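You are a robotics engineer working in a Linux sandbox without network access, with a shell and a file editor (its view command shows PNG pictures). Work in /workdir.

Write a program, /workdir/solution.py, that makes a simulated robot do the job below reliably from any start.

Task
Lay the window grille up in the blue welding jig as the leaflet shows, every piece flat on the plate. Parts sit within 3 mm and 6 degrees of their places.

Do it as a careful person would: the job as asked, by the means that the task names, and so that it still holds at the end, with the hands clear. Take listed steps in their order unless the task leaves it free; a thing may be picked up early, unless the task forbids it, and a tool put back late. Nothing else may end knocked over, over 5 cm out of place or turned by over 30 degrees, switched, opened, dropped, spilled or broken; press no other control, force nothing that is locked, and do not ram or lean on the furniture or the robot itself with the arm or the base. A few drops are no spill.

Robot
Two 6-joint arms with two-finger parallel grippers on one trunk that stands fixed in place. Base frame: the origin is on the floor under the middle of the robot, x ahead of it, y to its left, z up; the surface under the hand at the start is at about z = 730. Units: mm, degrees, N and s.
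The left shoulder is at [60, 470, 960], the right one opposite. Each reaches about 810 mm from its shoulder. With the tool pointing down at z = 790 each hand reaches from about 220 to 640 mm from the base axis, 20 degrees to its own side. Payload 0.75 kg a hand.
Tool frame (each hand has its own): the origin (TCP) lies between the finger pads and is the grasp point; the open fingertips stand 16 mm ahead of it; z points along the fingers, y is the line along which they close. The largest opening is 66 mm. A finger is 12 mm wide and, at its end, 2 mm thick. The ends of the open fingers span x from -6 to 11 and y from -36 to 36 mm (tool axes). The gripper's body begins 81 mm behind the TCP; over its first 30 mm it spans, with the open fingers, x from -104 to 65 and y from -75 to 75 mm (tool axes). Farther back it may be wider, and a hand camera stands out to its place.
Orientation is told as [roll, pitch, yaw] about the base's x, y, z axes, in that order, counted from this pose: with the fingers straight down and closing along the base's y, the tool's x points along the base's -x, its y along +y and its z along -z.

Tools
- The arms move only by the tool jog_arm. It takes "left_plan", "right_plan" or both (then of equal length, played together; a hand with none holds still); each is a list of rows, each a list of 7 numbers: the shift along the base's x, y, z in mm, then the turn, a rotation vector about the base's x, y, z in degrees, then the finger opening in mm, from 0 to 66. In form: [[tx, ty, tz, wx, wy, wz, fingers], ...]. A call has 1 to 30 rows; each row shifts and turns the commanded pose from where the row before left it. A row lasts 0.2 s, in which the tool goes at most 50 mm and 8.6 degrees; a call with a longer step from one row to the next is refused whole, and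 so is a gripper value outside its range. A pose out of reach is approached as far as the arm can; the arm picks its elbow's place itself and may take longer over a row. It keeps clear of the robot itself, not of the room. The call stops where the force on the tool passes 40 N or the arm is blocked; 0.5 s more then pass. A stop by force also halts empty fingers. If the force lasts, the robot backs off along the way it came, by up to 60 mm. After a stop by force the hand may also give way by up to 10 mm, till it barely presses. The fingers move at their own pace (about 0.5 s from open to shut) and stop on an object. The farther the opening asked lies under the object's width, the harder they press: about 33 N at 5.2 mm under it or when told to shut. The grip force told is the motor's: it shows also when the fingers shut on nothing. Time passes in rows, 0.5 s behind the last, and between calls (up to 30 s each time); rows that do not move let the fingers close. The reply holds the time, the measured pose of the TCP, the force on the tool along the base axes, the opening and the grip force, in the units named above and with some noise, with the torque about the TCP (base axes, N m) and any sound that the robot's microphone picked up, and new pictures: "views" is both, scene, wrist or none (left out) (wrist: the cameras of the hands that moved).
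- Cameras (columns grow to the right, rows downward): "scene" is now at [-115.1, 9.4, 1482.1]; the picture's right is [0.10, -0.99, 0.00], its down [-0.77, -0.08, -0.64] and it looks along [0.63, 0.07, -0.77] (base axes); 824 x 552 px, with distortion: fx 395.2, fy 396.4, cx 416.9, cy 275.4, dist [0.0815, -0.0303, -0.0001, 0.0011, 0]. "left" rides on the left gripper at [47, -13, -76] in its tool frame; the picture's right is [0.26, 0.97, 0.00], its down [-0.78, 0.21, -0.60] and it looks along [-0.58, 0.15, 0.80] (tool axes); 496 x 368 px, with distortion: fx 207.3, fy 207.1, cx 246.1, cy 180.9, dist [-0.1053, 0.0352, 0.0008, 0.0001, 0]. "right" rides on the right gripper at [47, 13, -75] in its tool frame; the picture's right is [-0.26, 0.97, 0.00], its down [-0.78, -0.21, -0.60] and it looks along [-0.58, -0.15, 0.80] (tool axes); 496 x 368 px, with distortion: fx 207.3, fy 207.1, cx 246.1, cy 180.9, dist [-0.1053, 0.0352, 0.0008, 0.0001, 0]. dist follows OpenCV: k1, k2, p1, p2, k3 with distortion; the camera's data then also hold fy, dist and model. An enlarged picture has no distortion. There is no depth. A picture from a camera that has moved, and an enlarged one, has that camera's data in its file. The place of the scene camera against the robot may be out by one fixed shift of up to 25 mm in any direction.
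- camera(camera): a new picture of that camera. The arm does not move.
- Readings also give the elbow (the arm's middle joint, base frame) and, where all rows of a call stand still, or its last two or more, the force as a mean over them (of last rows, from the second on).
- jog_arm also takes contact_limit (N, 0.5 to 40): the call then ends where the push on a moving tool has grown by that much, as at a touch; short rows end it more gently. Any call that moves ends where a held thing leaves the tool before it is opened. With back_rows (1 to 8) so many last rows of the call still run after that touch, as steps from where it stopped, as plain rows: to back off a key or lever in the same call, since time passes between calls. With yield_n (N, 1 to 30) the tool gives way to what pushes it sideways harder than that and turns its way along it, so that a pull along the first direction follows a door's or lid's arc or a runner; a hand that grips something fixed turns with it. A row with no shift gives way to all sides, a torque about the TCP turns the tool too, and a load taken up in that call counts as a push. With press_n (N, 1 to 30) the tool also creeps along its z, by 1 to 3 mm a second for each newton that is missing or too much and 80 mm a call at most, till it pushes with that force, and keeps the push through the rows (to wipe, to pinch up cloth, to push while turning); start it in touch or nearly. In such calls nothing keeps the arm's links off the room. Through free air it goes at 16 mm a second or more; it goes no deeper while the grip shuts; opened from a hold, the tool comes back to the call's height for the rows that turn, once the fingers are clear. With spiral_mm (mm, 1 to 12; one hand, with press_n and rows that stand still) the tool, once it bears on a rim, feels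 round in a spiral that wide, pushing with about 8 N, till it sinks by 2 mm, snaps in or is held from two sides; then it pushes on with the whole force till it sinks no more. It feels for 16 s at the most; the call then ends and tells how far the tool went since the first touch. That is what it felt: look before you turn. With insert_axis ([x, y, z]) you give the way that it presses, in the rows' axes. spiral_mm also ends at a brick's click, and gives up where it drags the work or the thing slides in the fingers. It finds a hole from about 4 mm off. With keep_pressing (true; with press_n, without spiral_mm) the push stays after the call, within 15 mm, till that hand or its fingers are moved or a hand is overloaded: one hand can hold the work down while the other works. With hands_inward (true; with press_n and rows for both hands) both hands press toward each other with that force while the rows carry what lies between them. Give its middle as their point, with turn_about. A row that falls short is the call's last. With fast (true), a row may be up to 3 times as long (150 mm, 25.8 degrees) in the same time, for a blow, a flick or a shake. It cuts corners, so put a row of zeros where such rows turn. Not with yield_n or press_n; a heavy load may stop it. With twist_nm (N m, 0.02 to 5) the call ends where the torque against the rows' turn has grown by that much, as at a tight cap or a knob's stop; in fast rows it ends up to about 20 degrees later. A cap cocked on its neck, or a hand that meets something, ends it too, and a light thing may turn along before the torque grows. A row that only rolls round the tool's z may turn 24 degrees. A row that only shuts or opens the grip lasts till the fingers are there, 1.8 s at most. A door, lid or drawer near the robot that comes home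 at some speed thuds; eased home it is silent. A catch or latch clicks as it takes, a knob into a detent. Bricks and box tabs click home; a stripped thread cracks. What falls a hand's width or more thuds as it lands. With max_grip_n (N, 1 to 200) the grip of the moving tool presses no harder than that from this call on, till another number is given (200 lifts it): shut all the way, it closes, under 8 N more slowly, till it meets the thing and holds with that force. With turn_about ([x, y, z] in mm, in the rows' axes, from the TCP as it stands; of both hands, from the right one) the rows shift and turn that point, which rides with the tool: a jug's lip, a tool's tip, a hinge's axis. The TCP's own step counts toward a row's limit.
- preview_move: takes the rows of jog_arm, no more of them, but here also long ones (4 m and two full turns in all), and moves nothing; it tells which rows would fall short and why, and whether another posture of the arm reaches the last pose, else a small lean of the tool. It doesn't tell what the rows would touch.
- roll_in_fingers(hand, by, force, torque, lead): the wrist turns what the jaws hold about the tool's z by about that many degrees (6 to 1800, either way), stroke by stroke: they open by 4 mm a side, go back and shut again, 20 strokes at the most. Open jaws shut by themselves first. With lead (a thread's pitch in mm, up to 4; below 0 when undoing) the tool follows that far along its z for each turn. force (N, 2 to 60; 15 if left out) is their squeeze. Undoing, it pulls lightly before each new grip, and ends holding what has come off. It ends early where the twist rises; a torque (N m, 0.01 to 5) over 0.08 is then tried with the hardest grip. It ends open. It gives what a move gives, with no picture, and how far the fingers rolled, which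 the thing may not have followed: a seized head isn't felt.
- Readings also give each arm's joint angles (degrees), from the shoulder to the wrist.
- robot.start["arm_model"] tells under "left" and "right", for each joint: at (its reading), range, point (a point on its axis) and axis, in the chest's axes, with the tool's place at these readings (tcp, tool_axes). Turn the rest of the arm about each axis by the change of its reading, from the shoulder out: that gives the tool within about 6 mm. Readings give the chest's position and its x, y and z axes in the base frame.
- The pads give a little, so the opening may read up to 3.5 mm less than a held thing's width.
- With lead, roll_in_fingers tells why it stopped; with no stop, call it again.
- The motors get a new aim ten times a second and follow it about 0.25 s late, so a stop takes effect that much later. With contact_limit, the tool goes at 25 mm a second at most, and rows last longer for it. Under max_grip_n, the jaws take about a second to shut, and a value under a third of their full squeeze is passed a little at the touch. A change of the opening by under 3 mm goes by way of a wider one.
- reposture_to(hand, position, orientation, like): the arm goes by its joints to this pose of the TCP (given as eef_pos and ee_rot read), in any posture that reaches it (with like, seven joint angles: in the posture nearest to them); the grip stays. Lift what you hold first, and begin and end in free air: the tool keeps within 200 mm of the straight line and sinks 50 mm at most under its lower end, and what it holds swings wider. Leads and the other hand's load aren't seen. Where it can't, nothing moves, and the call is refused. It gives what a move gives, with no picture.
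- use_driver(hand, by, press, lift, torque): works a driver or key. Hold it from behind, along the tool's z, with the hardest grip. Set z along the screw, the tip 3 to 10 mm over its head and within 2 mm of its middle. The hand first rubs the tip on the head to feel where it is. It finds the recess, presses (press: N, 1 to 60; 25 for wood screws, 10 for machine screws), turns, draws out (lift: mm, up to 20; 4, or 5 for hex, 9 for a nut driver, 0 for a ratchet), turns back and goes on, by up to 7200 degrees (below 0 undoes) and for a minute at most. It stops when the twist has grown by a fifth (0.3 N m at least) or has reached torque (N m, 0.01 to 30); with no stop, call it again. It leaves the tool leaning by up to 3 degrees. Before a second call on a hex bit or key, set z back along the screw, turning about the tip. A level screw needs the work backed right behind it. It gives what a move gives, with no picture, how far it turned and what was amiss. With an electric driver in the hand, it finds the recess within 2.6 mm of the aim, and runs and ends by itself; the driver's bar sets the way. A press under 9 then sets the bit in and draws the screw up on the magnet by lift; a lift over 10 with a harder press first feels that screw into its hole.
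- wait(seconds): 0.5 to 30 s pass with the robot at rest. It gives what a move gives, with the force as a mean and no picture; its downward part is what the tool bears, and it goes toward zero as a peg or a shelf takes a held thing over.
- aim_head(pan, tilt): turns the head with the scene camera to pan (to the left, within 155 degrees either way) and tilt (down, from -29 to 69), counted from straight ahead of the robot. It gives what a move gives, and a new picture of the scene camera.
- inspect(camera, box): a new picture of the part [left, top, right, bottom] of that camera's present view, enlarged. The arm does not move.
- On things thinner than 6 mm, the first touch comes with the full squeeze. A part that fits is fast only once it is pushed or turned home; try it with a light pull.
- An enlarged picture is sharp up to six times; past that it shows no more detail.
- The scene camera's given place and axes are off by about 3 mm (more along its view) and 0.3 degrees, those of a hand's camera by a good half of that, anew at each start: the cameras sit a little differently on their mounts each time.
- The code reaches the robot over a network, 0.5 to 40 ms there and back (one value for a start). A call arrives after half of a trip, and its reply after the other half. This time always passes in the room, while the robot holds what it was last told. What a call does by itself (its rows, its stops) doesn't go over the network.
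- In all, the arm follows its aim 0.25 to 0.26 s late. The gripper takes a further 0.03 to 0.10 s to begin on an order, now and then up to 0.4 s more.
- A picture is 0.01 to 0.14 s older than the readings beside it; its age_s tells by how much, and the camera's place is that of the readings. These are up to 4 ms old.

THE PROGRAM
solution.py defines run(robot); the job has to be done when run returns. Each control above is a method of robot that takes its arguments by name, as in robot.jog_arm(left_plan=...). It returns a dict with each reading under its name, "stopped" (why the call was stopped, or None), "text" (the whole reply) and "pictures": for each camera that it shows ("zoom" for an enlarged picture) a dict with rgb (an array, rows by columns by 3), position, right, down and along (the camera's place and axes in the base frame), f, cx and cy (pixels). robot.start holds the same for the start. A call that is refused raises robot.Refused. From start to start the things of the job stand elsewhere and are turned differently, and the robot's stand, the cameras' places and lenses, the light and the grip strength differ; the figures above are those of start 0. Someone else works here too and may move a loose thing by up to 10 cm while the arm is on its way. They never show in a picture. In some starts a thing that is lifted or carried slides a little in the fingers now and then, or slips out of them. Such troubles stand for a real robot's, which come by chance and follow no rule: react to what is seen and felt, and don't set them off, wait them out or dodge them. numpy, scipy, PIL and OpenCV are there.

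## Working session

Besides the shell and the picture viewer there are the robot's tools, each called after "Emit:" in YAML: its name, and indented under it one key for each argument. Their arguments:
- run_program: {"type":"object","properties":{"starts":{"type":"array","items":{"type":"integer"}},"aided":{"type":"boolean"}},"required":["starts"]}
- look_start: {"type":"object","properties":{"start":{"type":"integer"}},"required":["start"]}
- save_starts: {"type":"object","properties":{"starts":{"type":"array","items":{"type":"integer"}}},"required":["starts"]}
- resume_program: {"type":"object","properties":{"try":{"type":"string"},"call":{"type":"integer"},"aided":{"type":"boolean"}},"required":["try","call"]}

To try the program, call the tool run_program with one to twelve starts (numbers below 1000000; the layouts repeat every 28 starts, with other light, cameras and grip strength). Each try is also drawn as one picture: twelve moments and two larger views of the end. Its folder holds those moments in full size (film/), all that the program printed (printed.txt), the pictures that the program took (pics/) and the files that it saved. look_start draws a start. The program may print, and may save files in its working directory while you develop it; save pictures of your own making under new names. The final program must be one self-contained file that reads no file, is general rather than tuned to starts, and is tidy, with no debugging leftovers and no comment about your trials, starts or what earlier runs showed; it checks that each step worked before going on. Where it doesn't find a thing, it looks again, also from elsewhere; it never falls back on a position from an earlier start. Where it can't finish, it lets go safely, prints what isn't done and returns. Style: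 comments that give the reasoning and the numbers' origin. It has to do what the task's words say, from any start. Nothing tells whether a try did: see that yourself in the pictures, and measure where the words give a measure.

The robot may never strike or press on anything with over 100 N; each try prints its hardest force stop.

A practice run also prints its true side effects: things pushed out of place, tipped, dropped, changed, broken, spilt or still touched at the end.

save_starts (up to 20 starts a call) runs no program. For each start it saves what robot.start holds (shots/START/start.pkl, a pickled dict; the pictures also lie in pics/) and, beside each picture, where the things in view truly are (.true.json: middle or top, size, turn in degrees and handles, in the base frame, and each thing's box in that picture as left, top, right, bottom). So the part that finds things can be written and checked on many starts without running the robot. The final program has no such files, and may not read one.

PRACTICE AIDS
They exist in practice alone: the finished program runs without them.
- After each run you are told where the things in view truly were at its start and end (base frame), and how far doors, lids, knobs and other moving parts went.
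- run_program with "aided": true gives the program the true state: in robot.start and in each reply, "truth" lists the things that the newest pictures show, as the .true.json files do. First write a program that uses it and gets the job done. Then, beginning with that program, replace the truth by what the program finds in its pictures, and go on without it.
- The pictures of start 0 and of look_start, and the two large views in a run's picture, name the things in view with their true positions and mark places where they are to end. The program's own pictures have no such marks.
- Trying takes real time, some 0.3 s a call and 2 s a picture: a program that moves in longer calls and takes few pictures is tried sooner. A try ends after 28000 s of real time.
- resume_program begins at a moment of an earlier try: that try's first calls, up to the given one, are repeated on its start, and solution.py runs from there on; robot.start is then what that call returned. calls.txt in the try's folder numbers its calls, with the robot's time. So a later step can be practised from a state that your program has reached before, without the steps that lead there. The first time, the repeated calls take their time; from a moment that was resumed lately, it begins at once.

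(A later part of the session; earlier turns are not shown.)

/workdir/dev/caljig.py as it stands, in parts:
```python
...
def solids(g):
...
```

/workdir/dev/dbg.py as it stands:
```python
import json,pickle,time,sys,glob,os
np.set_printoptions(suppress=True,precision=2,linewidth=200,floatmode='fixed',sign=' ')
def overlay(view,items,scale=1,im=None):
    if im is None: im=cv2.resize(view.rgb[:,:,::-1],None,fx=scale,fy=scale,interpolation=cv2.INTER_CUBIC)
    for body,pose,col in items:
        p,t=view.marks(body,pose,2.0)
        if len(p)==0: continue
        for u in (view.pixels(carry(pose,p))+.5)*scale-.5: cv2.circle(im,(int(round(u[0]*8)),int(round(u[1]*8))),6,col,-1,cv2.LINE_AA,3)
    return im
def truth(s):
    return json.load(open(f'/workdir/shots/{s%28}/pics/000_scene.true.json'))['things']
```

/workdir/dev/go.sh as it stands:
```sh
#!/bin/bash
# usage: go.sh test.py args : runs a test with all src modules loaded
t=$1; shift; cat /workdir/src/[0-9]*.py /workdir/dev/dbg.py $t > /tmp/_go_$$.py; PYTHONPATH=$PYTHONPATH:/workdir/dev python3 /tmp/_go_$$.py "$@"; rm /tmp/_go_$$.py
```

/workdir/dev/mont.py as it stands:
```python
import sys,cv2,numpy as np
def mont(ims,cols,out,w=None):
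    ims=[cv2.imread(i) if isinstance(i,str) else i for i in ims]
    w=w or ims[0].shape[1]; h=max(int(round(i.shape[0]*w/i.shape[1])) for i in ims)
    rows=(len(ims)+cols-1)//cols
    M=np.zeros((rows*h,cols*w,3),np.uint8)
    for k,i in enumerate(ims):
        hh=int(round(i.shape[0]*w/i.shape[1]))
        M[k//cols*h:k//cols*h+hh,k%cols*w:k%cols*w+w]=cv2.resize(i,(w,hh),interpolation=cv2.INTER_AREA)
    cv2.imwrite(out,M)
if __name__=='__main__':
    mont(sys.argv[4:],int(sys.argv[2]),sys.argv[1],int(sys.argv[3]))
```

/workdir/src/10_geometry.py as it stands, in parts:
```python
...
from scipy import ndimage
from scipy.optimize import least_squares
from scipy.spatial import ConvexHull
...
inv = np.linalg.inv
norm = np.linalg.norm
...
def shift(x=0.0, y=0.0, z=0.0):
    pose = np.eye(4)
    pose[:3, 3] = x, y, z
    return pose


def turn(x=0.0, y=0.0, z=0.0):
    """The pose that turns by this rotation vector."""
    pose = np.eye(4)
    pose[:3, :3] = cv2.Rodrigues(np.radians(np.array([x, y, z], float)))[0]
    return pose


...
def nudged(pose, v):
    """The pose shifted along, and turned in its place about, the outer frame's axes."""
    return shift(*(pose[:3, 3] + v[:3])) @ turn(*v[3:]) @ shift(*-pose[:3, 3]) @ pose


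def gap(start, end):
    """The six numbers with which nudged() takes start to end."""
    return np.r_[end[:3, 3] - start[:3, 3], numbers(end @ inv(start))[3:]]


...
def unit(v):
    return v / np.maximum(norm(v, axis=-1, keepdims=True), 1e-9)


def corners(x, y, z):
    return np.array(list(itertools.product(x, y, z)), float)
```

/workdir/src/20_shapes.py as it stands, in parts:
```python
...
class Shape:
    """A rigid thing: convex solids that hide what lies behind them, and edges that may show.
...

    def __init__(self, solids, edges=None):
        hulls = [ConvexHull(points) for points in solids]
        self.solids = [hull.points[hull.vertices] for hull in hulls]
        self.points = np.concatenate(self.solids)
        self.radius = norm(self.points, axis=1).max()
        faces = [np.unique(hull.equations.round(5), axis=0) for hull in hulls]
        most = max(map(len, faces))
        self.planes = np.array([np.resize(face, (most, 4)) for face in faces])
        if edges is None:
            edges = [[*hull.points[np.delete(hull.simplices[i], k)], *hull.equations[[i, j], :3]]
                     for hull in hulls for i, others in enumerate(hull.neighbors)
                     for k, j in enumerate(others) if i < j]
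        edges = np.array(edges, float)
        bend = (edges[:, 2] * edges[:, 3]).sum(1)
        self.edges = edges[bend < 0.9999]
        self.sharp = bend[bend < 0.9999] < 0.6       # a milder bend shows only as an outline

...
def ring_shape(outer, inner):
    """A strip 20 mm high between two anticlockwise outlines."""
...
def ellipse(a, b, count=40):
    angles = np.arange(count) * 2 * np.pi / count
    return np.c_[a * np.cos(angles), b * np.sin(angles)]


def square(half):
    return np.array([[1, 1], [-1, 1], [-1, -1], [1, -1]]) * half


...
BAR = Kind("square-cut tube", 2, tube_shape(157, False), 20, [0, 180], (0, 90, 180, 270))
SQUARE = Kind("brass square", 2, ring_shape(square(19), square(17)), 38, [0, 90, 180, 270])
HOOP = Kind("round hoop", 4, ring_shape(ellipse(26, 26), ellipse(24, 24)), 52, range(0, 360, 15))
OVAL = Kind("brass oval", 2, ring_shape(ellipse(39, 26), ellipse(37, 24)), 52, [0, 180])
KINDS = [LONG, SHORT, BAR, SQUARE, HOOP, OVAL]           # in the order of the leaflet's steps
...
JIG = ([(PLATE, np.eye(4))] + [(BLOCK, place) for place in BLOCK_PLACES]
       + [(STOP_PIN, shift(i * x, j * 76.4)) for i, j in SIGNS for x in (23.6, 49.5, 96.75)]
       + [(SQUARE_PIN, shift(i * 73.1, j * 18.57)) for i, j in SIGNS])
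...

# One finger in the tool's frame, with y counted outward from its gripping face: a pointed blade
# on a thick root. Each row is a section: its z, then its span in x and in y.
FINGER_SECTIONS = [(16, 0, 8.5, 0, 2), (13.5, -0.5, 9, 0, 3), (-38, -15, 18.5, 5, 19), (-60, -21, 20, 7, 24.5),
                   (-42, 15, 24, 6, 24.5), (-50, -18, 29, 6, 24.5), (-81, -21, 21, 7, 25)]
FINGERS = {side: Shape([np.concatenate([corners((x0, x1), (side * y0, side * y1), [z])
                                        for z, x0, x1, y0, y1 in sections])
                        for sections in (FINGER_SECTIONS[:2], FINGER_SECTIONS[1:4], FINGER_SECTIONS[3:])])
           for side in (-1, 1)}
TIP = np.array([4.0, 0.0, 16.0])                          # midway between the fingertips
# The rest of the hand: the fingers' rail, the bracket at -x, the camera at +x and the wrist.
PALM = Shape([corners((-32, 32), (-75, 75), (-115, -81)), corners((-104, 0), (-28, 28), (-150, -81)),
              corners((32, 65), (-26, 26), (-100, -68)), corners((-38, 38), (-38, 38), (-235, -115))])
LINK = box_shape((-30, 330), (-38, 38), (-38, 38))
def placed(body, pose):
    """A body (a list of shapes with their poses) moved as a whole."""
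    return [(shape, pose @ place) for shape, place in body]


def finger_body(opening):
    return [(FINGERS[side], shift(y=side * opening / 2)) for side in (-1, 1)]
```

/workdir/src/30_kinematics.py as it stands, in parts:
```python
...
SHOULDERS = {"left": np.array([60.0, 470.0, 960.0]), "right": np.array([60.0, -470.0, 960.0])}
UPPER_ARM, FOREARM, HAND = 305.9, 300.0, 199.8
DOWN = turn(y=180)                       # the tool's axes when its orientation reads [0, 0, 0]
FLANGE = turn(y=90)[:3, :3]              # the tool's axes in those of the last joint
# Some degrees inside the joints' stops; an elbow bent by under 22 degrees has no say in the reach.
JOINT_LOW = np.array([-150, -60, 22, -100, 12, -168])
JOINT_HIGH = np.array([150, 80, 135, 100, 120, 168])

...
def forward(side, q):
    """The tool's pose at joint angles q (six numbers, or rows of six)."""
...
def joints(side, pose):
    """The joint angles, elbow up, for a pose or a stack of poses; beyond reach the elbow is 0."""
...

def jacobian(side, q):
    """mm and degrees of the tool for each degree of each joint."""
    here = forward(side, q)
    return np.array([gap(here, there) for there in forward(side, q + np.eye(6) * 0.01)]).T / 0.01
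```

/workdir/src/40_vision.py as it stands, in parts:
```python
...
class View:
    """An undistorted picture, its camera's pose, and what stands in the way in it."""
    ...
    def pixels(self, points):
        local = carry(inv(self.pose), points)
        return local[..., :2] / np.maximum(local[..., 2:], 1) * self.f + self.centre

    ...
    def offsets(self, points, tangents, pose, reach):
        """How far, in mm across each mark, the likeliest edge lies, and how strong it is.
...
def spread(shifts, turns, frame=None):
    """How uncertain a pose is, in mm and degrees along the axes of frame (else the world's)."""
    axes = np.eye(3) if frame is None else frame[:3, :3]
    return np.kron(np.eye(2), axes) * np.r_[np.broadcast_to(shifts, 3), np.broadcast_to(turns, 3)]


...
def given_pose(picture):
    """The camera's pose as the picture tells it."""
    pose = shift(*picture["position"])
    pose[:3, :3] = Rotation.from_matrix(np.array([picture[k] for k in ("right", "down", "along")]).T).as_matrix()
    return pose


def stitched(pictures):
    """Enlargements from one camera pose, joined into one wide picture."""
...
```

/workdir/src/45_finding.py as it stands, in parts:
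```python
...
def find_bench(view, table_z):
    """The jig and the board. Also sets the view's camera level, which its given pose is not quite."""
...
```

View /tmp/m.png

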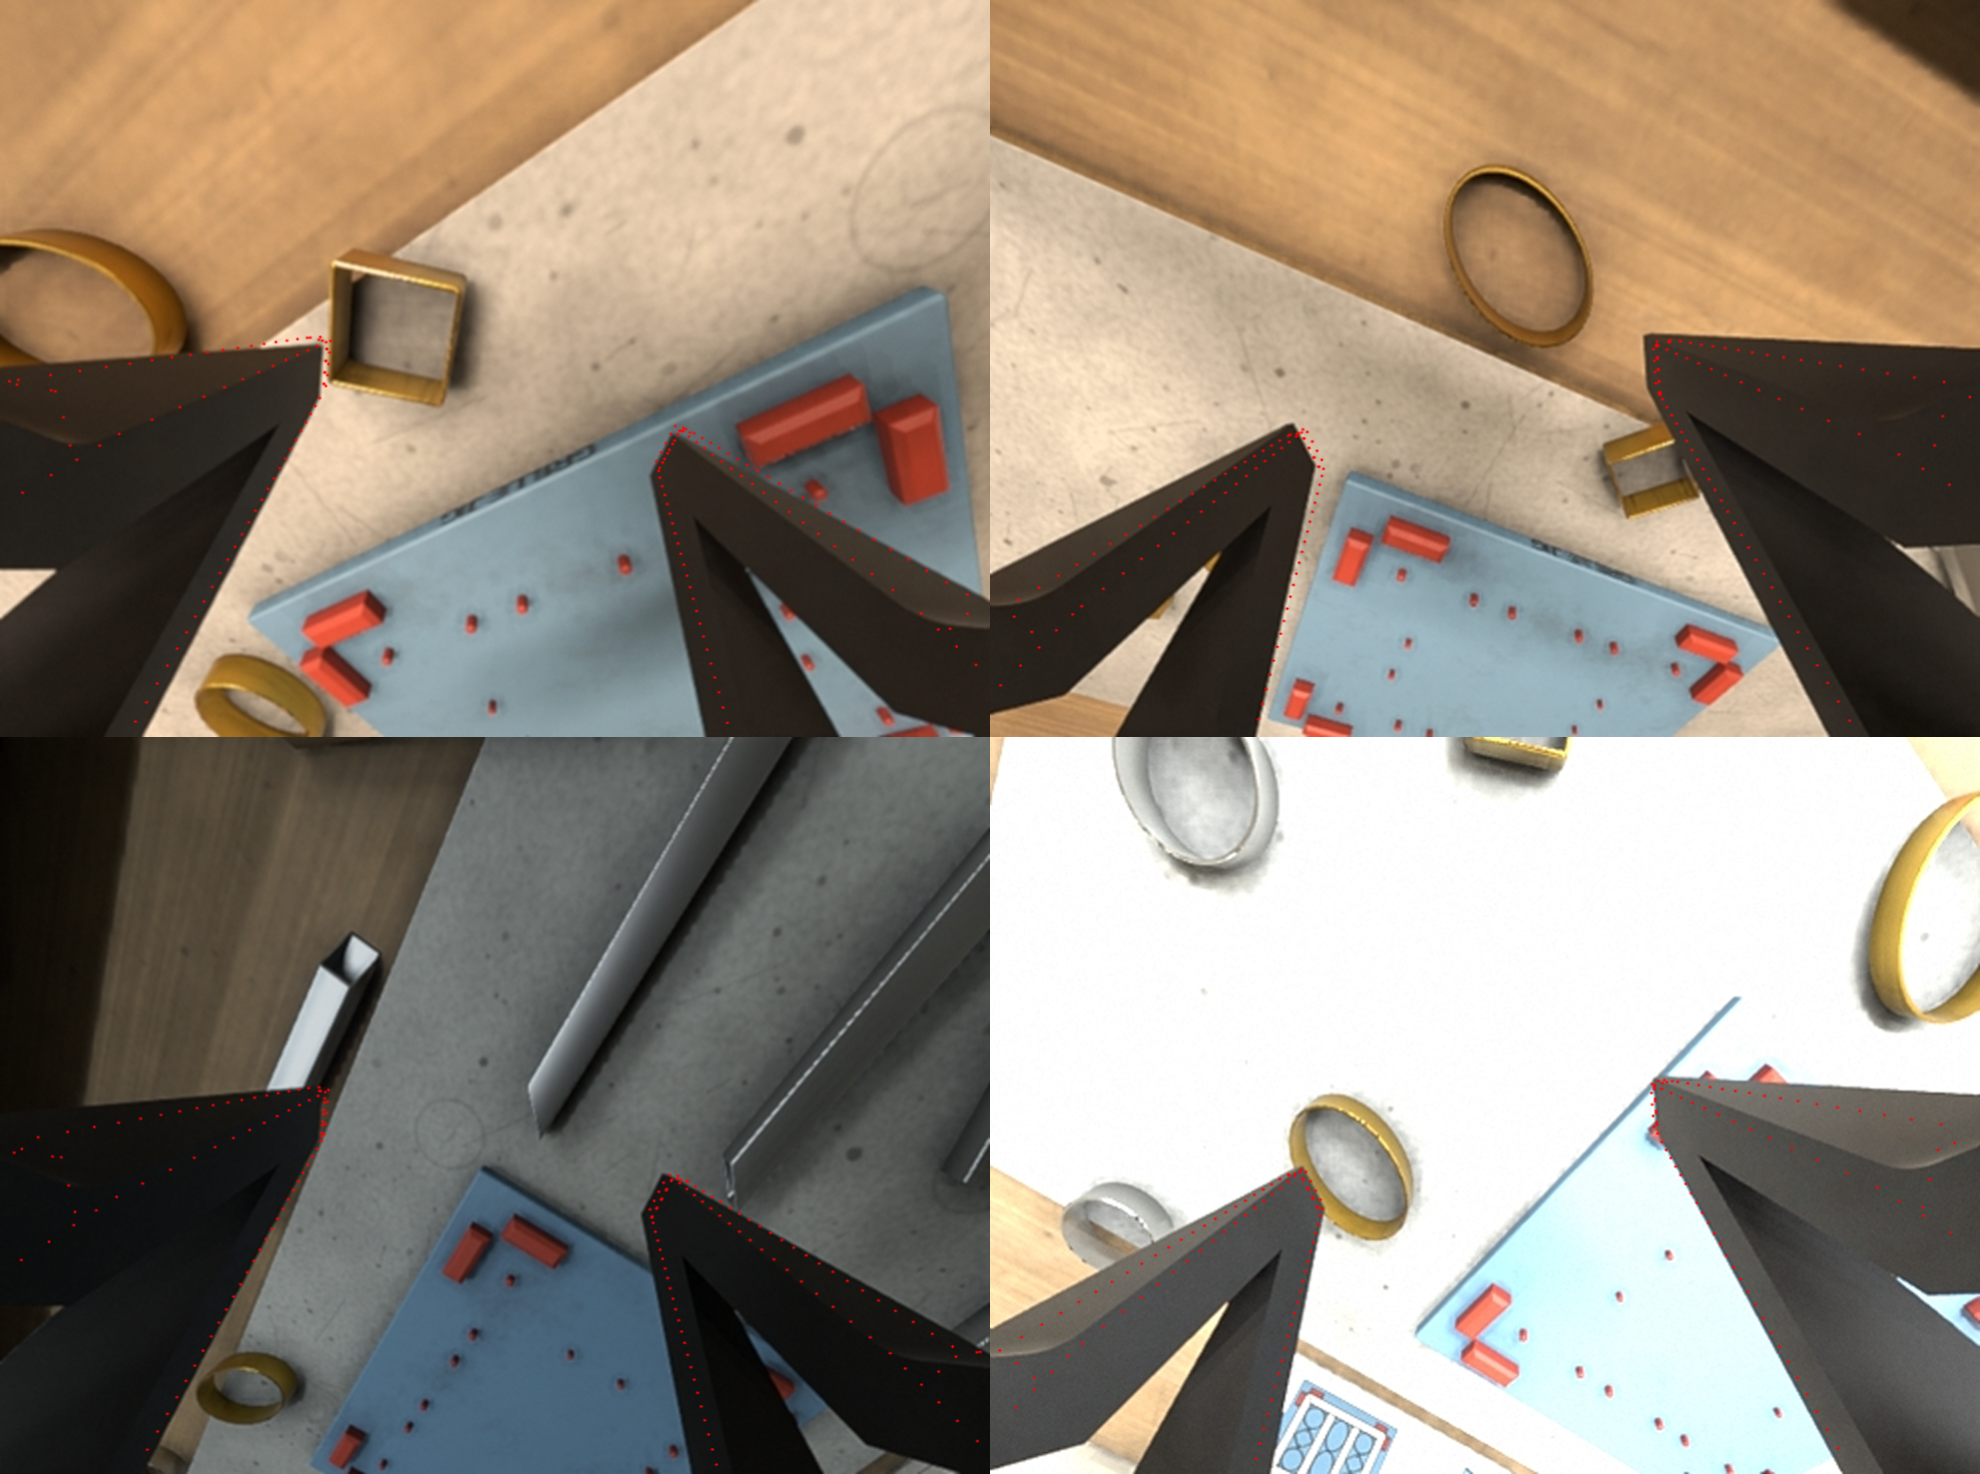

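```bash
cd /workdir; cat > dev/t5.py <<'EOF'
from mont import mont
cams=[]
def toolpose(S,side):
    tool=np.eye(4); tool[:3,:3]=Rotation.from_euler('xyz',S[side+'_ee_rot'],degrees=True).as_matrix()@DOWN[:3,:3]; tool[:3,3]=S[side+'_eef_pos']; return tool
for s in (0,2,5,8):
    L=pickle.load(open(f'/workdir/runs/009_start{s}/log.pkl','rb'))
    S=pickle.load(open(f'/workdir/shots/{s}/start.pkl','rb'))
    for side in ('left','right'):
        mount=inv(toolpose(S,side))@given_pose(S['pictures'][side])
        ps=[(r['pictures']['zoom'],66) for n,k,c,r in L if n=='inspect' and k['camera']==side][:8]
        if s==8 and side=='left':
            L2=pickle.load(open('/workdir/runs/010_start8/log.pkl','rb')); w=66
            for n,k,c,r in L2:
                if 'left_gripper_width' in r: w=r['left_gripper_width']
                if n=='inspect' and k['camera']=='left' and k['box'][0]==150: ps+=[(r['pictures']['zoom'],round(w))]*3; print(w)
        cams.append((mount,[(View(p,mount),w) for p,w in ps if w>5]))
def lines(x):
    P1=np.array([x[0],x[1],16]); P2=np.array([x[2],x[3],-15]); P3=np.array([x[4],0,16]); P4=np.array([x[5],0,x[6]]); P5=np.array([x[7],x[8],-15])
    return [(P1,P2),(P3,P4),(P4,P5)]
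def pts(x,w):
    out=[];tan=[]
    for sd in(-1,1):
        for (a,b),n in zip(lines(x),(10,5,10)):
            t=np.linspace(.12,.88 if n==5 else 1,n)[:,None]; p=a+(b-a)*t; out.append(p*[1,sd,1]+[0,sd*w/2,0]); tan.append(np.tile(unit((b-a)*[1,sd,1]),(n,1)))
    return np.concatenate(out),np.concatenate(tan)
x0=np.array([8.3,1.5,14,11,8.3,-.3,13.5,-9,3.]); X=np.r_[x0,np.zeros(6*len(cams))]
for reach in(2,1.5,1,.6,.4,.3):
    obs=[]
    for i,(m,vs) in enumerate(cams):
        for v,w in vs:
            v.pose=nudged(m,X[9+6*i:15+6*i]); p,t=pts(X[:9],w)
            o,st,sl,px=v.offsets(p,t,np.eye(4),reach); u=v.pixels(p+sl[:,:3]*o[:,None]); ok=((u>4)&(u<v.size-4)).all(1)
            obs.append((i,v,w,u,st*ok))
    def res(X):
        R=[(X[:9]-x0)/np.array([2,1,3,3,.01,2,2,3,3]),(X[9:].reshape(-1,6)/[1,1,1,.15,.15,.15]).ravel()]
        for i,v,w,u,st in obs:
            v.pose=nudged(cams[i][0],X[9+6*i:15+6*i]); p,t=pts(X[:9],w); a=v.pixels(p); d=unit(v.pixels(p+.1*t)-a)
            R.append(((u-a)[:,0]*d[:,1]-(u-a)[:,1]*d[:,0])*st/.8)
        return np.concatenate(R)
    r=least_squares(res,X,loss='soft_l1',f_scale=1.5); X=r.x; print(reach,X[:9],np.median(abs(r.fun[57:]))*.8,np.percentile(abs(r.fun[57:]),90)*.8)
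print(X[9:].reshape(-1,6))
out=[]
for i in(0,1,6):
    m,vs=cams[i]; v,w=vs[-1] if i!=6 else vs[-4]; v.pose=nudged(m,X[9+6*i:15+6*i]); im=overlay(v,[],2)
    for u in (v.pixels(pts(X[:9],w)[0])+.5)*2-.5: cv2.circle(im,(int(u[0]),int(u[1])),1,(0,0,255),-1)
    out.append(im[150:650])
mont(out,2,'/tmp/m.png',800)
EOF
dev/go.sh dev/t5.py
```

```text
65.8
44.2
22.0
0.0
2 [  7.62   1.32  16.19   7.07   8.30  -1.95  15.30 -14.98   5.86] 0.775653960526067 4.645682174682693
1.5 [  8.15   0.51  17.09   5.22   8.30  -1.45  15.22 -16.28   5.77] 0.5991703804766256 2.72276411151403
1 [  8.74  -0.83  17.96   2.36   8.30  -1.36  15.50 -12.29   3.27] 0.5049608846743086 1.7304129701427222
0.6 [  8.94  -0.68  18.01   2.09   8.30  -1.34  15.64 -11.74   2.97] 0.4613927531741975 1.4235564211410168
0.4 [  9.03  -0.84  18.17   1.94   8.30  -1.27  15.67 -11.24   2.73] 0.413459446943435 1.2961906388825264
0.3 [  9.22  -1.08  18.29   2.03   8.30  -1.11  15.65 -11.08   2.64] 0.33660125878317426 1.1178556617431934
[[ 0.11 -1.00  1.50 -0.36  0.30 -1.15]
 [-2.01  2.78  0.13  0.20  0.09  0.83]
 [-0.71 -0.96  0.69 -0.21  0.19 -1.18]
 [ 6.82 -3.97  6.70 -0.66 -5.98 -0.06]
 [-0.50 -0.24 -0.85 -0.12  0.36 -1.10]
 [-1.22  0.70  0.29  0.03  0.14  0.95]
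 [-0.15  2.93  0.98 -0.09 -0.55  0.04]
 [ 6.99 -0.87  5.39 -0.75 -6.11 -0.05]]
```

View /tmp/m.png

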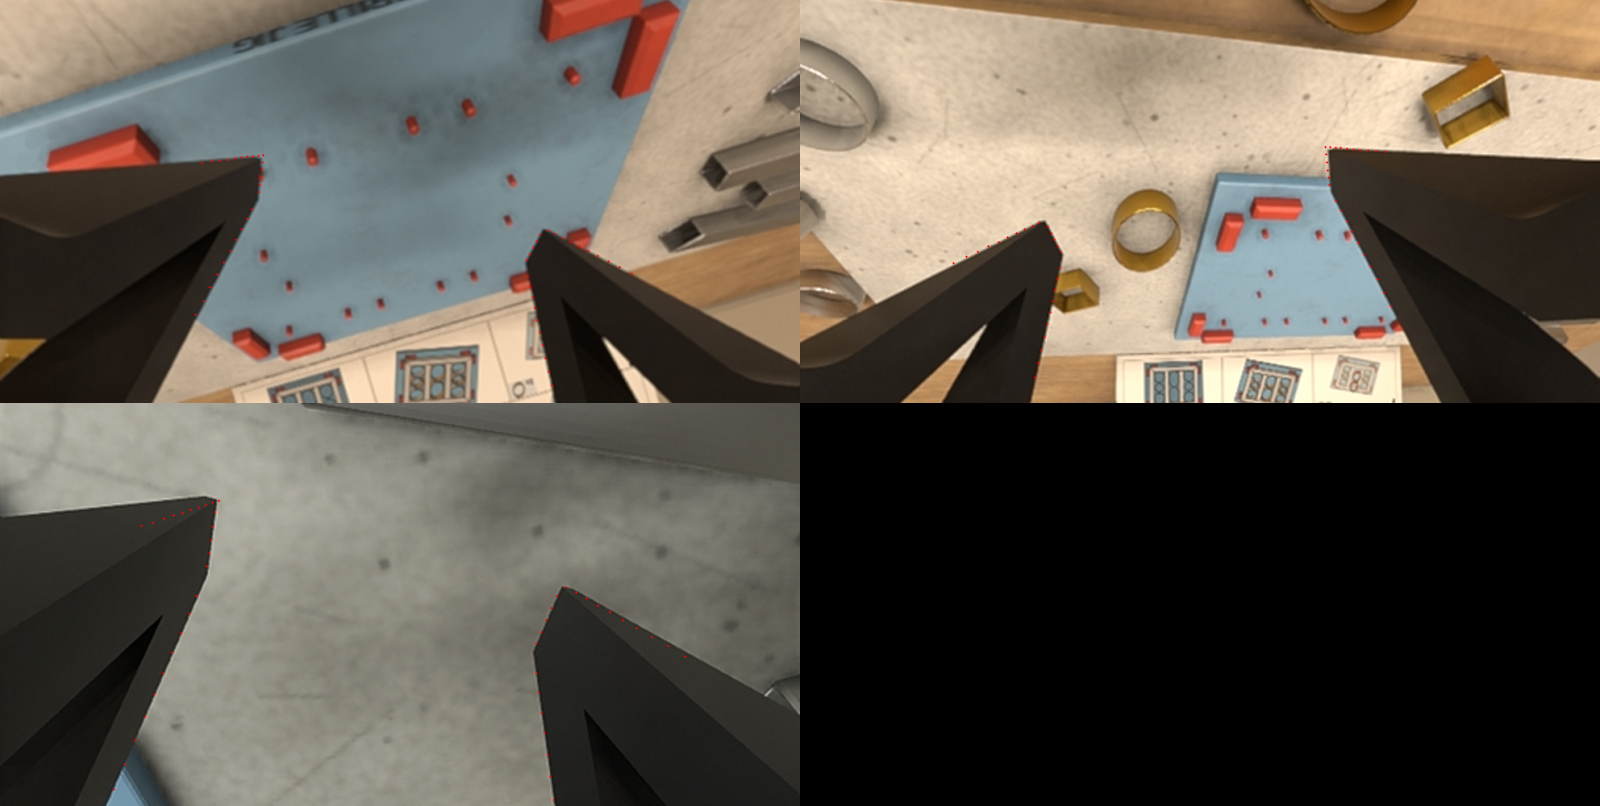

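```bash
cd /workdir; cat > dev/t5.py <<'EOF'
from mont import mont
cams=[]
def toolpose(S,side):
    tool=np.eye(4); tool[:3,:3]=Rotation.from_euler('xyz',S[side+'_ee_rot'],degrees=True).as_matrix()@DOWN[:3,:3]; tool[:3,3]=S[side+'_eef_pos']; return tool
def sil(ps):
    g=np.max([p['rgb'].mean(2) for p in ps],0); g=cv2.GaussianBlur(g,(0,0),.7).astype(np.uint8)
    t=cv2.threshold(g,0,255,cv2.THRESH_OTSU)[0]
    return dict(ps[0],rgb=np.dstack([np.clip((g/t-.75)*2,0,1)*100+100]*3).astype(np.uint8))
for s in (0,2,5,8):
    L=pickle.load(open(f'/workdir/runs/009_start{s}/log.pkl','rb'))
    S=pickle.load(open(f'/workdir/shots/{s}/start.pkl','rb'))
    for side in ('left','right'):
        mount=inv(toolpose(S,side))@given_pose(S['pictures'][side])
        ps=[(sil([r['pictures']['zoom'] for n,k,c,r in L if n=='inspect' and k['camera']==side][:6]),66)]
        if s==8 and side=='left':
            L2=pickle.load(open('/workdir/runs/010_start8/log.pkl','rb')); w=66
            for n,k,c,r in L2:
                if 'left_gripper_width' in r: w=r['left_gripper_width']
                if n=='inspect' and k['camera']=='left' and k['box'][0]==150: ps+=[(sil([r['pictures']['zoom']]),round(w))]
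        cams.append((mount,[(View(p,mount),w) for p,w in ps if w>5]))
def lines(x):
    P1=np.array([x[0],x[1],16]); P2=np.array([x[2],x[3],-15]); P3=np.array([x[4],0,16]); P4=np.array([x[5],0,x[6]]); P5=np.array([x[7],x[8],-15])
    return [(P1,P2),(P3,P4),(P4,P5)]
def pts(x,w):
    out=[];tan=[]
    for sd in(-1,1):
        for (a,b),n in zip(lines(x),(10,5,10)):
            t=np.linspace(.12,.88 if n==5 else 1,n)[:,None]; p=a+(b-a)*t; out.append(p*[1,sd,1]+[0,sd*w/2,0]); tan.append(np.tile(unit((b-a)*[1,sd,1]),(n,1)))
    return np.concatenate(out),np.concatenate(tan)
x0=np.array([8.3,1.5,14,11,8.3,-.3,13.5,-9,3.]); X=np.r_[x0,np.zeros(6*len(cams))]
for reach in(4,3,2,1.5,1,.6):
    obs=[]
    for i,(m,vs) in enumerate(cams):
        for v,w in vs:
            v.pose=nudged(m,X[9+6*i:15+6*i]); p,t=pts(X[:9],w)
            o,st,sl,px=v.offsets(p,t,np.eye(4),reach); u=v.pixels(p+sl[:,:3]*o[:,None]); ok=((u>4)&(u<v.size-4)).all(1)
            obs.append((i,v,w,u,st*ok))
    def res(X):
        R=[(X[:9]-x0)/np.array([2,1,3,3,.01,2,2,3,3]),(X[9:].reshape(-1,6)/[1,1,1,.05,.05,.05]).ravel()]
        for i,v,w,u,st in obs:
            v.pose=nudged(cams[i][0],X[9+6*i:15+6*i]); p,t=pts(X[:9],w); a=v.pixels(p); d=unit(v.pixels(p+.1*t)-a)
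            R.append(((u-a)[:,0]*d[:,1]-(u-a)[:,1]*d[:,0])*st/.8)
        return np.concatenate(R)
    r=least_squares(res,X); X=r.x; print(reach,X[:9],np.median(abs(r.fun[57:]))*.8,np.percentile(abs(r.fun[57:]),90)*.8)
print(X[9:].reshape(-1,6))
out=[]
for i in(0,3,5,6):
    m,vs=cams[i]; v,w=vs[-1] if i!=6 else vs[-2]; v.pose=nudged(m,X[9+6*i:15+6*i]); im=overlay(v,[],2)
    for u in (v.pixels(pts(X[:9],w)[0])+.5)*2-.5: cv2.circle(im,(int(u[0]),int(u[1])),1,(0,0,255),-1)
    out.append(im[150:650])
mont(out,2,'/tmp/m.png',700)
EOF
dev/go.sh dev/t5.py
```

```text
4 [ 9.07  1.74 15.50 14.70  8.30 -2.08 15.83 -7.98  1.91] 0.3856793994510417 1.6914223666259944
3 [  9.24   1.39  15.46  14.99   8.30  -0.71  15.54 -11.32   2.87] 0.13076949290400403 0.3122669547488741
2 [  9.27   1.40  15.49  15.03   8.30  -0.70  15.72 -11.33   2.88] 0.128008848619474 0.3195703300035357
1.5 [  9.27   1.40  15.49  15.03   8.30  -0.70  15.72 -11.33   2.88] 0.1313034788962901 0.32445130614942086
1 [  9.27   1.40  15.49  15.03   8.30  -0.70  15.72 -11.33   2.88] 0.13052060351813394 0.3251690908437002
0.6 [  9.27   1.40  15.49  15.03   8.30  -0.70  15.72 -11.33   2.88] 0.13080315193342795 0.32526042845906145
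[[ 1.62  0.77  1.77 -0.02  0.01  0.02]
 [-1.06  1.63  0.39  0.00 -0.00 -0.03]
 [ 0.67  0.66  0.99  0.01  0.00 -0.03]
 [-0.91 -2.83  1.38  0.00 -0.00  0.02]
 [ 1.04  1.22  0.25 -0.00  0.01 -0.01]
 [-0.12 -0.37  1.00 -0.02  0.00  0.04]
 [-0.48  2.96  0.34 -0.04 -0.00 -0.00]
 [-1.04  0.37  0.08 -0.01 -0.00  0.01]]
```

View /tmp/m.png

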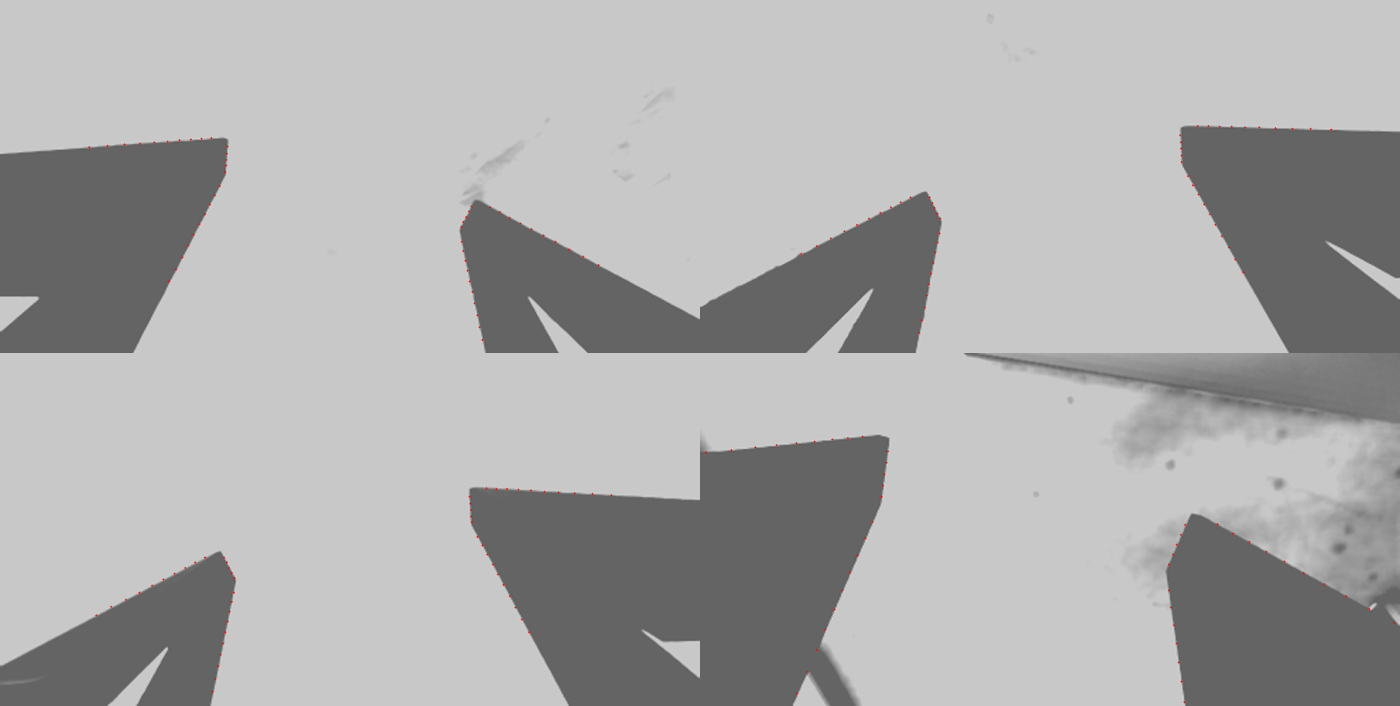

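```bash
cd /workdir; cat dev/calarm2.py | head -50; cat > dev/t3.py <<'EOF'
for s in range(28):
    S=pickle.load(open(f'/workdir/shots/{s}/start.pkl','rb'))
    if s in (0,1,12,17) or max(abs(np.r_[S['left_ee_rot'],S['right_ee_rot']]))>3 or min(S['left_eef_pos'][2],S['right_eef_pos'][2])<930: print(s,S['left_eef_pos'],S['left_ee_rot'],S['right_eef_pos'],S['right_ee_rot'],S['left_gripper_width'],S['right_gripper_width'])
p=S['pictures']['left']; print({k:v for k,v in p.items() if k!='rgb'}, list(p['right']))
EOF
dev/go.sh dev/t3.py
```

```text
from vis0 import *
from b1 import *
np.set_printoptions(suppress=True,precision=2,linewidth=200,floatmode='fixed',sign=' ')
D=pickle.load(open('calarm.pkl','rb'))
def FK(h,q):
    p,R=fk(h,q);T=np.eye(4);T[:3,:3]=R;T[:3,3]=p;return T
def grav(h,q):
    # lever arms (m) of wrist and hand weight about each joint
    J=jac(h,q); p,R=fk(h,q); c=p-R[:,2]*130; w=p-R[:,2]*200
    Jc=J[:3]+np.cross(J[3:].T*np.pi/180,c-p).T
    return -Jc[2]*57.3/1000
for mode in(0,1,2,3):
  print('mode',mode)
  for (s,h),v in D.items():
    M=[inv(FK(h,q))@T0 for q,T0,Tc,sg,rr in v]; M0=M[0]@se3(np.mean([vec(inv(M[0])@m) for m in M],0))
    def res(x):
        r=[]
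        for q,T0,Tc,sg,rr in v:
            dq=x[:6]+x[15:21]*grav(h,q)*(mode&1)+x[21:27]*sg*(mode>>1)
            T=FK(h,q+dq)@inv(FK(h,q))@T0@se3(x[6:12])
            c=np.array([578,0,0]); W=se3([*c,0,0,0])@se3([x[12],x[13],0,0,0,x[14]])@se3([*-c,0,0,0])
            r.append(vec(inv(W@Tc)@T)*[1,1,1,3,3,3])
        return np.r_[np.ravel(r),x[:6]/6,x[6:9]/3,x[9:12]/.3,x[12:15]/(1 if s==8 else .3),x[15:]/20]
    sol=least_squares(res,np.zeros(27),loss='soft_l1',f_scale=.5); x=sol.x
    r=sol.fun[:6*len(v)].reshape(-1,6)/[1,1,1,3,3,3]
    print(s,h[0],len(v),'rms',np.median(abs(r),0)*1.48,'dq',x[:6],'mnt',x[6:9] if mode==0 else '','flex' if mode&1 else '',x[16:20] if mode&1 else '',x[21:] if mode>>1 else '')
    if mode==0 and s==2: print(vec(M0),np.std([vec(inv(M0)@m) for m in M],0))
0 [362.7, 206.6, 988.1] [0.8, 0.9, -0.1] [272.9, -93.2, 1075.1] [-1.0, 0.6, 0.3] 66.2 66.0
1 [343.1, 84.5, 1020.8] [1.0, 0.8, -0.1] [345.1, -235.3, 1029.3] [-0.7, 0.8, 0.1] 65.9 66.0
12 [351.8, 226.3, 1025.0] [0.7, 0.9, 0.0] [356.3, -678.7, 1033.0] [0.9, 1.3, -0.2] 65.9 65.7
17 [339.2, 700.8, 1025.7] [-1.0, 1.2, 0.0] [365.6, -201.5, 1021.4] [-0.8, 0.9, 0.1] 66.2 65.8
{'position': array([  342.50,   141.10,  1028.20]), 'right': array([-0.25,  0.97,  0.02]), 'down': array([ 0.79,  0.19,  0.59]), 'along': array([ 0.56,  0.16, -0.81]), 'f': 207.3, 'cx': 246.1, 'cy': 180.9, 'fy': 207.1, 'dist': array([-0.11,  0.04,  0.00,  0.00,  0.00]), 'model': 'radial', 'age_s': 0.039} [np.float64(-0.2534), np.float64(0.9671), np.float64(0.0202)]
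```

```bash
cd /workdir; python3 - <<'EOF'
import re
p='src/20_shapes.py'; s=open(p).read()
a=s.index('# One finger in the tool'); b=s.index('# The rest of the hand')
s=s[:a]+'''# One finger in the tool's frame, with y counted outward from its gripping face: a pointed blade
# on a thick root. Each row is a section: its z, then its span in x and in y.
FINGER_SECTIONS = [(16, -0.7, 9.3, 0, 1.4), (-15, -11.3, 15.5, 2.9, 15), (-38, -18, 19, 5, 20),
                   (-48, -19, 29, 6, 24.5), (-81, -21, 21, 7, 25)]
FINGER_SOLIDS = {side: [np.concatenate([corners((x0, x1), (side * y0, side * y1), [z]) for z, x0, x1, y0, y1 in rows])
                        for rows in (FINGER_SECTIONS[:2], FINGER_SECTIONS[1:3], FINGER_SECTIONS[2:])]
                 for side in (-1, 1)}
FINGERS = {side: Shape(solids) for side, solids in FINGER_SOLIDS.items()}
BLADES = {side: Shape(solids[:1], creases=False) for side, solids in FINGER_SOLIDS.items()}
TIP = np.array([4.3, 0.0, 16.0])                          # midway between the fingertips
'''+s[b:]
s=s.replace("def __init__(self, solids, edges=None):","def __init__(self, solids, edges=None, creases=True):")
s=s.replace("self.sharp = bend[bend < 0.9999] < 0.6       # a milder bend shows only as an outline","self.sharp = creases & (bend[bend < 0.9999] < 0.6)       # a milder bend shows only as an outline")
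s=s.replace('''def finger_body(opening):
    return [(FINGERS[side], shift(y=side * opening / 2)) for side in (-1, 1)]''','''def finger_body(opening, shapes=FINGERS):
    return [(shapes[side], shift(y=side * opening / 2)) for side in (-1, 1)]''')
s=s.replace("ring_shape(square(19), square(17))","ring_shape(square(18.7), square(17))").replace("ellipse(26, 26), ellipse(24, 24)","ellipse(25.85, 25.85), ellipse(24, 24)").replace("ellipse(39, 26), ellipse(37, 24)","ellipse(38.85, 25.85), ellipse(37, 24)")
open(p,'w').write(s)
p='src/10_geometry.py'; s=open(p).read()
s=s.replace("from scipy.optimize import least_squares","from scipy.optimize import lsq_linear")
open(p,'w').write(s)
p='src/30_kinematics.py'; s=open(p).read()
a=s.index('def jacobian')
s=s[:a].rstrip()+'\n'
s=s.replace('''# Some degrees inside the joints' stops; an elbow bent by under 22 degrees has no say in the reach.
JOINT_LOW = np.array([-150, -60, 22, -100, 12, -168])
JOINT_HIGH = np.array([150, 80, 135, 100, 120, 168])''','''# Some degrees inside the joints' stops; an elbow bent by under 16 degrees has no say in the reach.
JOINT_LOW = np.array([-150, -60, 16, -100, 12, -168])
JOINT_HIGH = np.array([150, 80, 135, 100, 120, 168])''')
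open(p,'w').write(s)
EOF
cat > src/50_arm.py <<'EOF'


# ----------------------------------------------------------------------------------------------
# An arm. Its readings are some degrees off, so it learns its errors from pictures of the jig, and
# its joints stick, so its commands are given ahead of where it is to go.
# ----------------------------------------------------------------------------------------------

class Trouble(Exception):
    """A step did not go as planned, and the bench has to be looked at again."""


# A joint comes to rest SAG + BAND short of its command when it was rising, and SAG - BAND when it
# was falling. Both were measured by moving each joint to and fro.
SAG = np.array([0, -0.43, -0.2, 0.1, -1.1, -0.2])
BAND = np.array([0.28, 0.85, 0.38, 0.15, 0.15, 0.2])
# How large the errors may be: six joint zeros and the shoulder's flex for each metre of reach, in
# degrees, and the scene camera's shift against the robot in mm.
ERRORS = np.array([1.5, 1.5, 1.5, 2.5, 2.5, 2.5, 2.0, 10, 10, 12])
HAND_BOX = [70, 0, 426, 264]             # the part of a hand's picture that lies round the fingertips
OPEN = 66.0


def about_point(doubt, point, pose):
    """A doubt whose turns are about this point, as the doubt of the pose."""
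    lever = np.eye(6)
    lever[:3, 3:] = np.radians(np.cross(np.eye(3), pose[:3, 3] - point)).T
    return lever @ doubt


class Arm:
    def __init__(self, robot, side):
        self.robot, self.side = robot, side
        self.errors, self.covariance = np.zeros(len(ERRORS)), np.diag(ERRORS ** 2)
        self.read(robot.start)
        self.told_mount = self.mount = inv(self.reading) @ given_pose(robot.start["pictures"][side])
        self.command, self.opening, self.slack = None, OPEN, np.zeros(6)
        self.part = self.grip = None         # what the hand holds, and its pose in the tool's frame

    def read(self, reply):
        self.reading = shift(*reply[self.side + "_eef_pos"])
        angles = Rotation.from_euler("xyz", reply[self.side + "_ee_rot"], degrees=True)
        self.reading[:3, :3] = angles.as_matrix() @ DOWN[:3, :3]
        self.width = reply[self.side + "_gripper_width"]

    # ---- Where the arm is

    @property
    def q(self):
        return joints(self.side, self.reading)

    @property
    def pose(self):
        return self.truly(self.q)

    @staticmethod
    def bent(q, errors):
        """How far the joints truly lie from the angles q that they read."""
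        reach = UPPER_ARM * np.sin(np.radians(q[..., 1])) + FOREARM * np.sin(np.radians(q[..., 1] + q[..., 2]))
        return errors[:6] + np.multiply.outer(reach / 1000 - 0.5, errors[6] * np.eye(6)[1])

    def truly(self, q, errors=None):
        """The tool's pose, in the scene camera's world, when the joints read q."""
        errors = self.errors if errors is None else errors
        return shift(*errors[7:]) @ forward(self.side, q + self.bent(q, errors))

    def solve(self, poses):
        """The reverse of truly()."""
        q = joints(self.side, shift(*-self.errors[7:]) @ poses)
        return np.where(q[..., 2:3] > 0, q - self.bent(q - self.errors[:6], self.errors), q)

    def body(self):
        """Forearm and hand, for what they hide."""
        q = self.q
        upper = turn(z=q[0]) @ turn(y=q[1])
        elbow = shift(*(SHOULDERS[self.side] + self.errors[7:])) @ upper @ shift(z=UPPER_ARM) @ turn(y=q[2] - 90)
        return [(LINK, elbow)] + placed(finger_body(self.width) + [(PALM, np.eye(4))], self.pose)

    # ---- What its camera shows

    def picture(self):
        picture = self.robot.inspect(camera=self.side, box=HAND_BOX)["pictures"]["zoom"]
        self.reading = given_pose(picture) @ inv(self.told_mount)          # the arm creeps while it waits
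        return picture

    def view(self, picture, q):
        tool = self.truly(q)
        view = View(picture, tool @ self.mount, placed(finger_body(self.width), tool))
        view.q = q
        return view

    def look(self):
        picture = self.picture()
        return self.view(picture, self.q)

    def fit_mount(self, pictures):
        """The camera's place on the hand, which is told up to 3 mm wrong, from the open fingers.

        The fingers are what stays dark in all of several pictures.
        """
        grey = cv2.GaussianBlur(np.max([p["rgb"].mean(2) for p in pictures], 0), (0, 0), 0.7).astype(np.uint8)
        level = cv2.threshold(grey, 0, 255, cv2.THRESH_OTSU)[0]
        outline = np.dstack([100 + 100 * np.clip(2 * grey.astype(float) / level - 1.5, 0, 1)] * 3)
        view = View(dict(pictures[0], rgb=outline), self.told_mount)
        fit = Fit(finger_body(OPEN, BLADES), np.eye(4), spread(2, 0.03), [view])
        if fit.support > 0.45:
            self.mount = inv(fit.pose) @ self.told_mount

    def slopes(self, q, pose):
        """How each error moves the pose at which the camera shows a thing."""
        told = self.truly(q)
        return np.array([gap(pose, told @ inv(self.truly(q, self.errors + 0.01 * step)) @ pose)
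                         for step in np.eye(len(ERRORS))]).T / 0.01

    def doubt(self, q, pose):
        """How far from its pose the camera may show a thing; 0.8 mm and 0.12 degrees cannot be learnt."""
        slopes, play = self.slopes(q, pose), about_point(spread(0.8, 0.12), self.truly(q)[:3, 3], pose)
        return np.linalg.cholesky(slopes @ self.covariance @ slopes.T + play @ play.T)

    def learn(self, view, body, pose):
        """Corrects the errors by a view of a body whose pose is known, as a Kalman filter does.

        Gives the body's pose as this arm now sees it, or None if the view does not show it.
        """
        doubt = self.doubt(view.q, pose)
        fit = Fit(body, pose, doubt, [view])
        for _ in range(12 if norm(doubt[:3]) > 8 else 1):
            if fit.support > 0.62:
                break
            other = Fit(body, nudged(pose, 0.8 * doubt @ RANDOM.normal(size=6)), 0.6 * doubt, [view])
            other = Fit(body, other.pose, 0.5 * doubt, [view], search=False)
            fit = max(fit, other, key=worth)
        if fit.support < 0.5 or fit.seen < 100:
            return None
        before = doubt @ doubt.T
        gain = self.covariance @ self.slopes(view.q, pose).T @ inv(before)
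        local = inv(view.pose) @ fit.pose
        self.errors = self.errors + gain @ gap(pose, fit.pose)
        self.covariance = self.covariance - gain @ (before - fit.covariance) @ gain.T
        moved = self.truly(view.q) @ self.mount @ inv(view.pose)
        view.pose, view.cover = moved @ view.pose, placed(view.cover, moved)
        return view.pose @ local
EOF
cat > dev/t6.py <<'EOF'
class Fake: pass
for s in map(int,sys.argv[1:]):
    L=pickle.load(open(f'/workdir/runs/009_start{s}/log.pkl','rb'))
    rb=Fake(); rb.start=pickle.load(open(f'/workdir/shots/{s}/start.pkl','rb'))
    P=stitched([r['pictures']['zoom'] for n,k,c,r in L if n=='inspect' and k['camera']=='scene']); v=View(P,given_pose(P))
    jig,board=find_bench(v,730)
    for side in('left','right'):
        a=Arm(rb,side); ps=[r['pictures']['zoom'] for n,k,c,r in L if n=='inspect' and k['camera']==side]
        a.fit_mount(ps[:6]); print(s,side,'mount',gap(a.told_mount,a.mount)[:3]); E=[];t0=time.time(); sup=[]
        for p in ps:
            q=joints(side,given_pose(p)@inv(a.told_mount)); w=a.view(p,q); T0=w.pose.copy(); tool=a.truly(q)
            r=a.learn(w,JIG,jig)
            if r is None: E.append(np.nan); continue
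            true_tool=jig@inv(r)@a.truly(q); E.append(norm(gap(tool,true_tool)[:3]))
        print('   err',np.array(E).round(1).tolist(),'\n   ',a.errors,'t%.0f'%(time.time()-t0))
EOF
dev/go.sh dev/t6.py 0 2 5 8
```

```text
0 left mount [ 1.62  0.78  1.79]
   err [19.4, 1.9, 0.7, 1.6, 1.1, 2.6, 1.9, 1.5, 1.2, 0.7, 0.8, 0.9, 1.1, 0.8, 0.8, 0.8] 
    [ -0.30  -0.08   0.21   2.70   0.48   1.13  -0.02  -4.25 -15.54  15.69] t2
0 right mount [-1.07  1.66  0.48]
   err [14.4, 4.3, 1.0, 1.1, 0.4, 0.5, 0.6, 0.6, 1.2, 1.1, 0.7, 0.7, 0.2, 1.0, 0.2, 0.5] 
    [  1.14   0.24  -0.51  -3.46  -3.25   0.55  -0.20 -15.54 -10.45  14.99] t3
2 left mount [ 0.68  0.68  1.10]
   err [20.5, 1.2, 0.4, 1.9, 1.1, 0.9, 2.0, 0.6, 0.3, 1.2, 0.7, 1.2, 1.0, 1.2, 0.8, 0.2] 
    [  0.37  -0.26   0.36  -1.30  -1.33  -3.36  -0.28 -10.60   1.24  16.47] t2
2 right mount [-0.90 -2.85  1.46]
   err [17.3, 1.6, 0.8, 0.9, 2.2, 0.4, 2.2, 1.4, 1.5, 1.3, 0.7, 1.0, 1.0, 0.6, 0.3, 0.8] 
    [ 0.61 -0.12 -0.18 -2.68  0.75  0.11  0.47 -8.42  0.66 13.03] t2
5 left mount [ 1.05  1.24  0.32]
   err [18.3, 3.7, 3.8, 1.4, 1.2, 1.2, 1.3, 1.7, 1.0, 1.2, 1.3, 0.9, 0.3, 2.3, 2.0, 0.5] 
    [-0.10  0.38 -0.26  2.44  1.38  0.97  0.60 -6.98 -6.51 20.51] t2
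5 right mount [-0.12 -0.38  1.11]
   err [24.1, 1.6, 1.3, 1.8, 2.9, 0.9, 1.5, 0.9, 1.2, 0.7, 0.8, 0.7, 0.6, 0.4, 0.9, 0.5] 
    [  0.32  -0.36  -0.07  -0.41  -1.07   0.30   0.19 -10.11  -6.02  17.10] t2
8 left mount [-0.52  3.06  0.59]
   err [21.5, 4.3, 0.8, 2.5, 0.6, 1.1, 0.7, 1.2, 1.2, 1.2, 0.4, 1.1, 1.1, 0.7, 1.3, 0.4] 
    [-0.04  0.09 -0.11  0.97  0.27  2.22 -0.16 -2.43 -9.05 22.20] t2
8 right mount [-1.04  0.38  0.16]
   err [26.1, 3.9, 1.0, 0.8, 0.8, 1.7, 0.5, 0.4, 0.8, 0.6, 0.7, 1.0, 0.8, 0.9, 0.8, 1.1] 
    [ -0.50   0.12  -0.09   1.55  -0.52   0.92   0.33  -3.67 -11.47  23.54] t2
```

```bash
cd /workdir; ls -la src; tail -n 12 src/50_arm.py
```

```text
total 60
drwxr-xr-x 2 agent agent  4096 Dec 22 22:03 .
drwxr-xr-x 8 agent agent  4096 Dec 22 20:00 ..
-rw-r--r-- 1 agent agent  2027 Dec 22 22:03 10_geometry.py
-rw-r--r-- 1 agent agent  7805 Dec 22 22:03 20_shapes.py
-rw-r--r-- 1 agent agent  3130 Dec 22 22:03 30_kinematics.py
-rw-r--r-- 1 agent agent 14924 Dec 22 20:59 40_vision.py
-rw-r--r-- 1 agent agent  9989 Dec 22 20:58 45_finding.py
-rw-r--r-- 1 agent agent  6586 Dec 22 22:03 50_arm.py
            other = Fit(body, other.pose, 0.5 * doubt, [view], search=False)
            fit = max(fit, other, key=worth)
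        if fit.support < 0.5 or fit.seen < 100:
            return None
        before = doubt @ doubt.T
        gain = self.covariance @ self.slopes(view.q, pose).T @ inv(before)
        local = inv(view.pose) @ fit.pose
        self.errors = self.errors + gain @ gap(pose, fit.pose)
        self.covariance = self.covariance - gain @ (before - fit.covariance) @ gain.T
        moved = self.truly(view.q) @ self.mount @ inv(view.pose)
        view.pose, view.cover = moved @ view.pose, placed(view.cover, moved)
        return view.pose @ local
```

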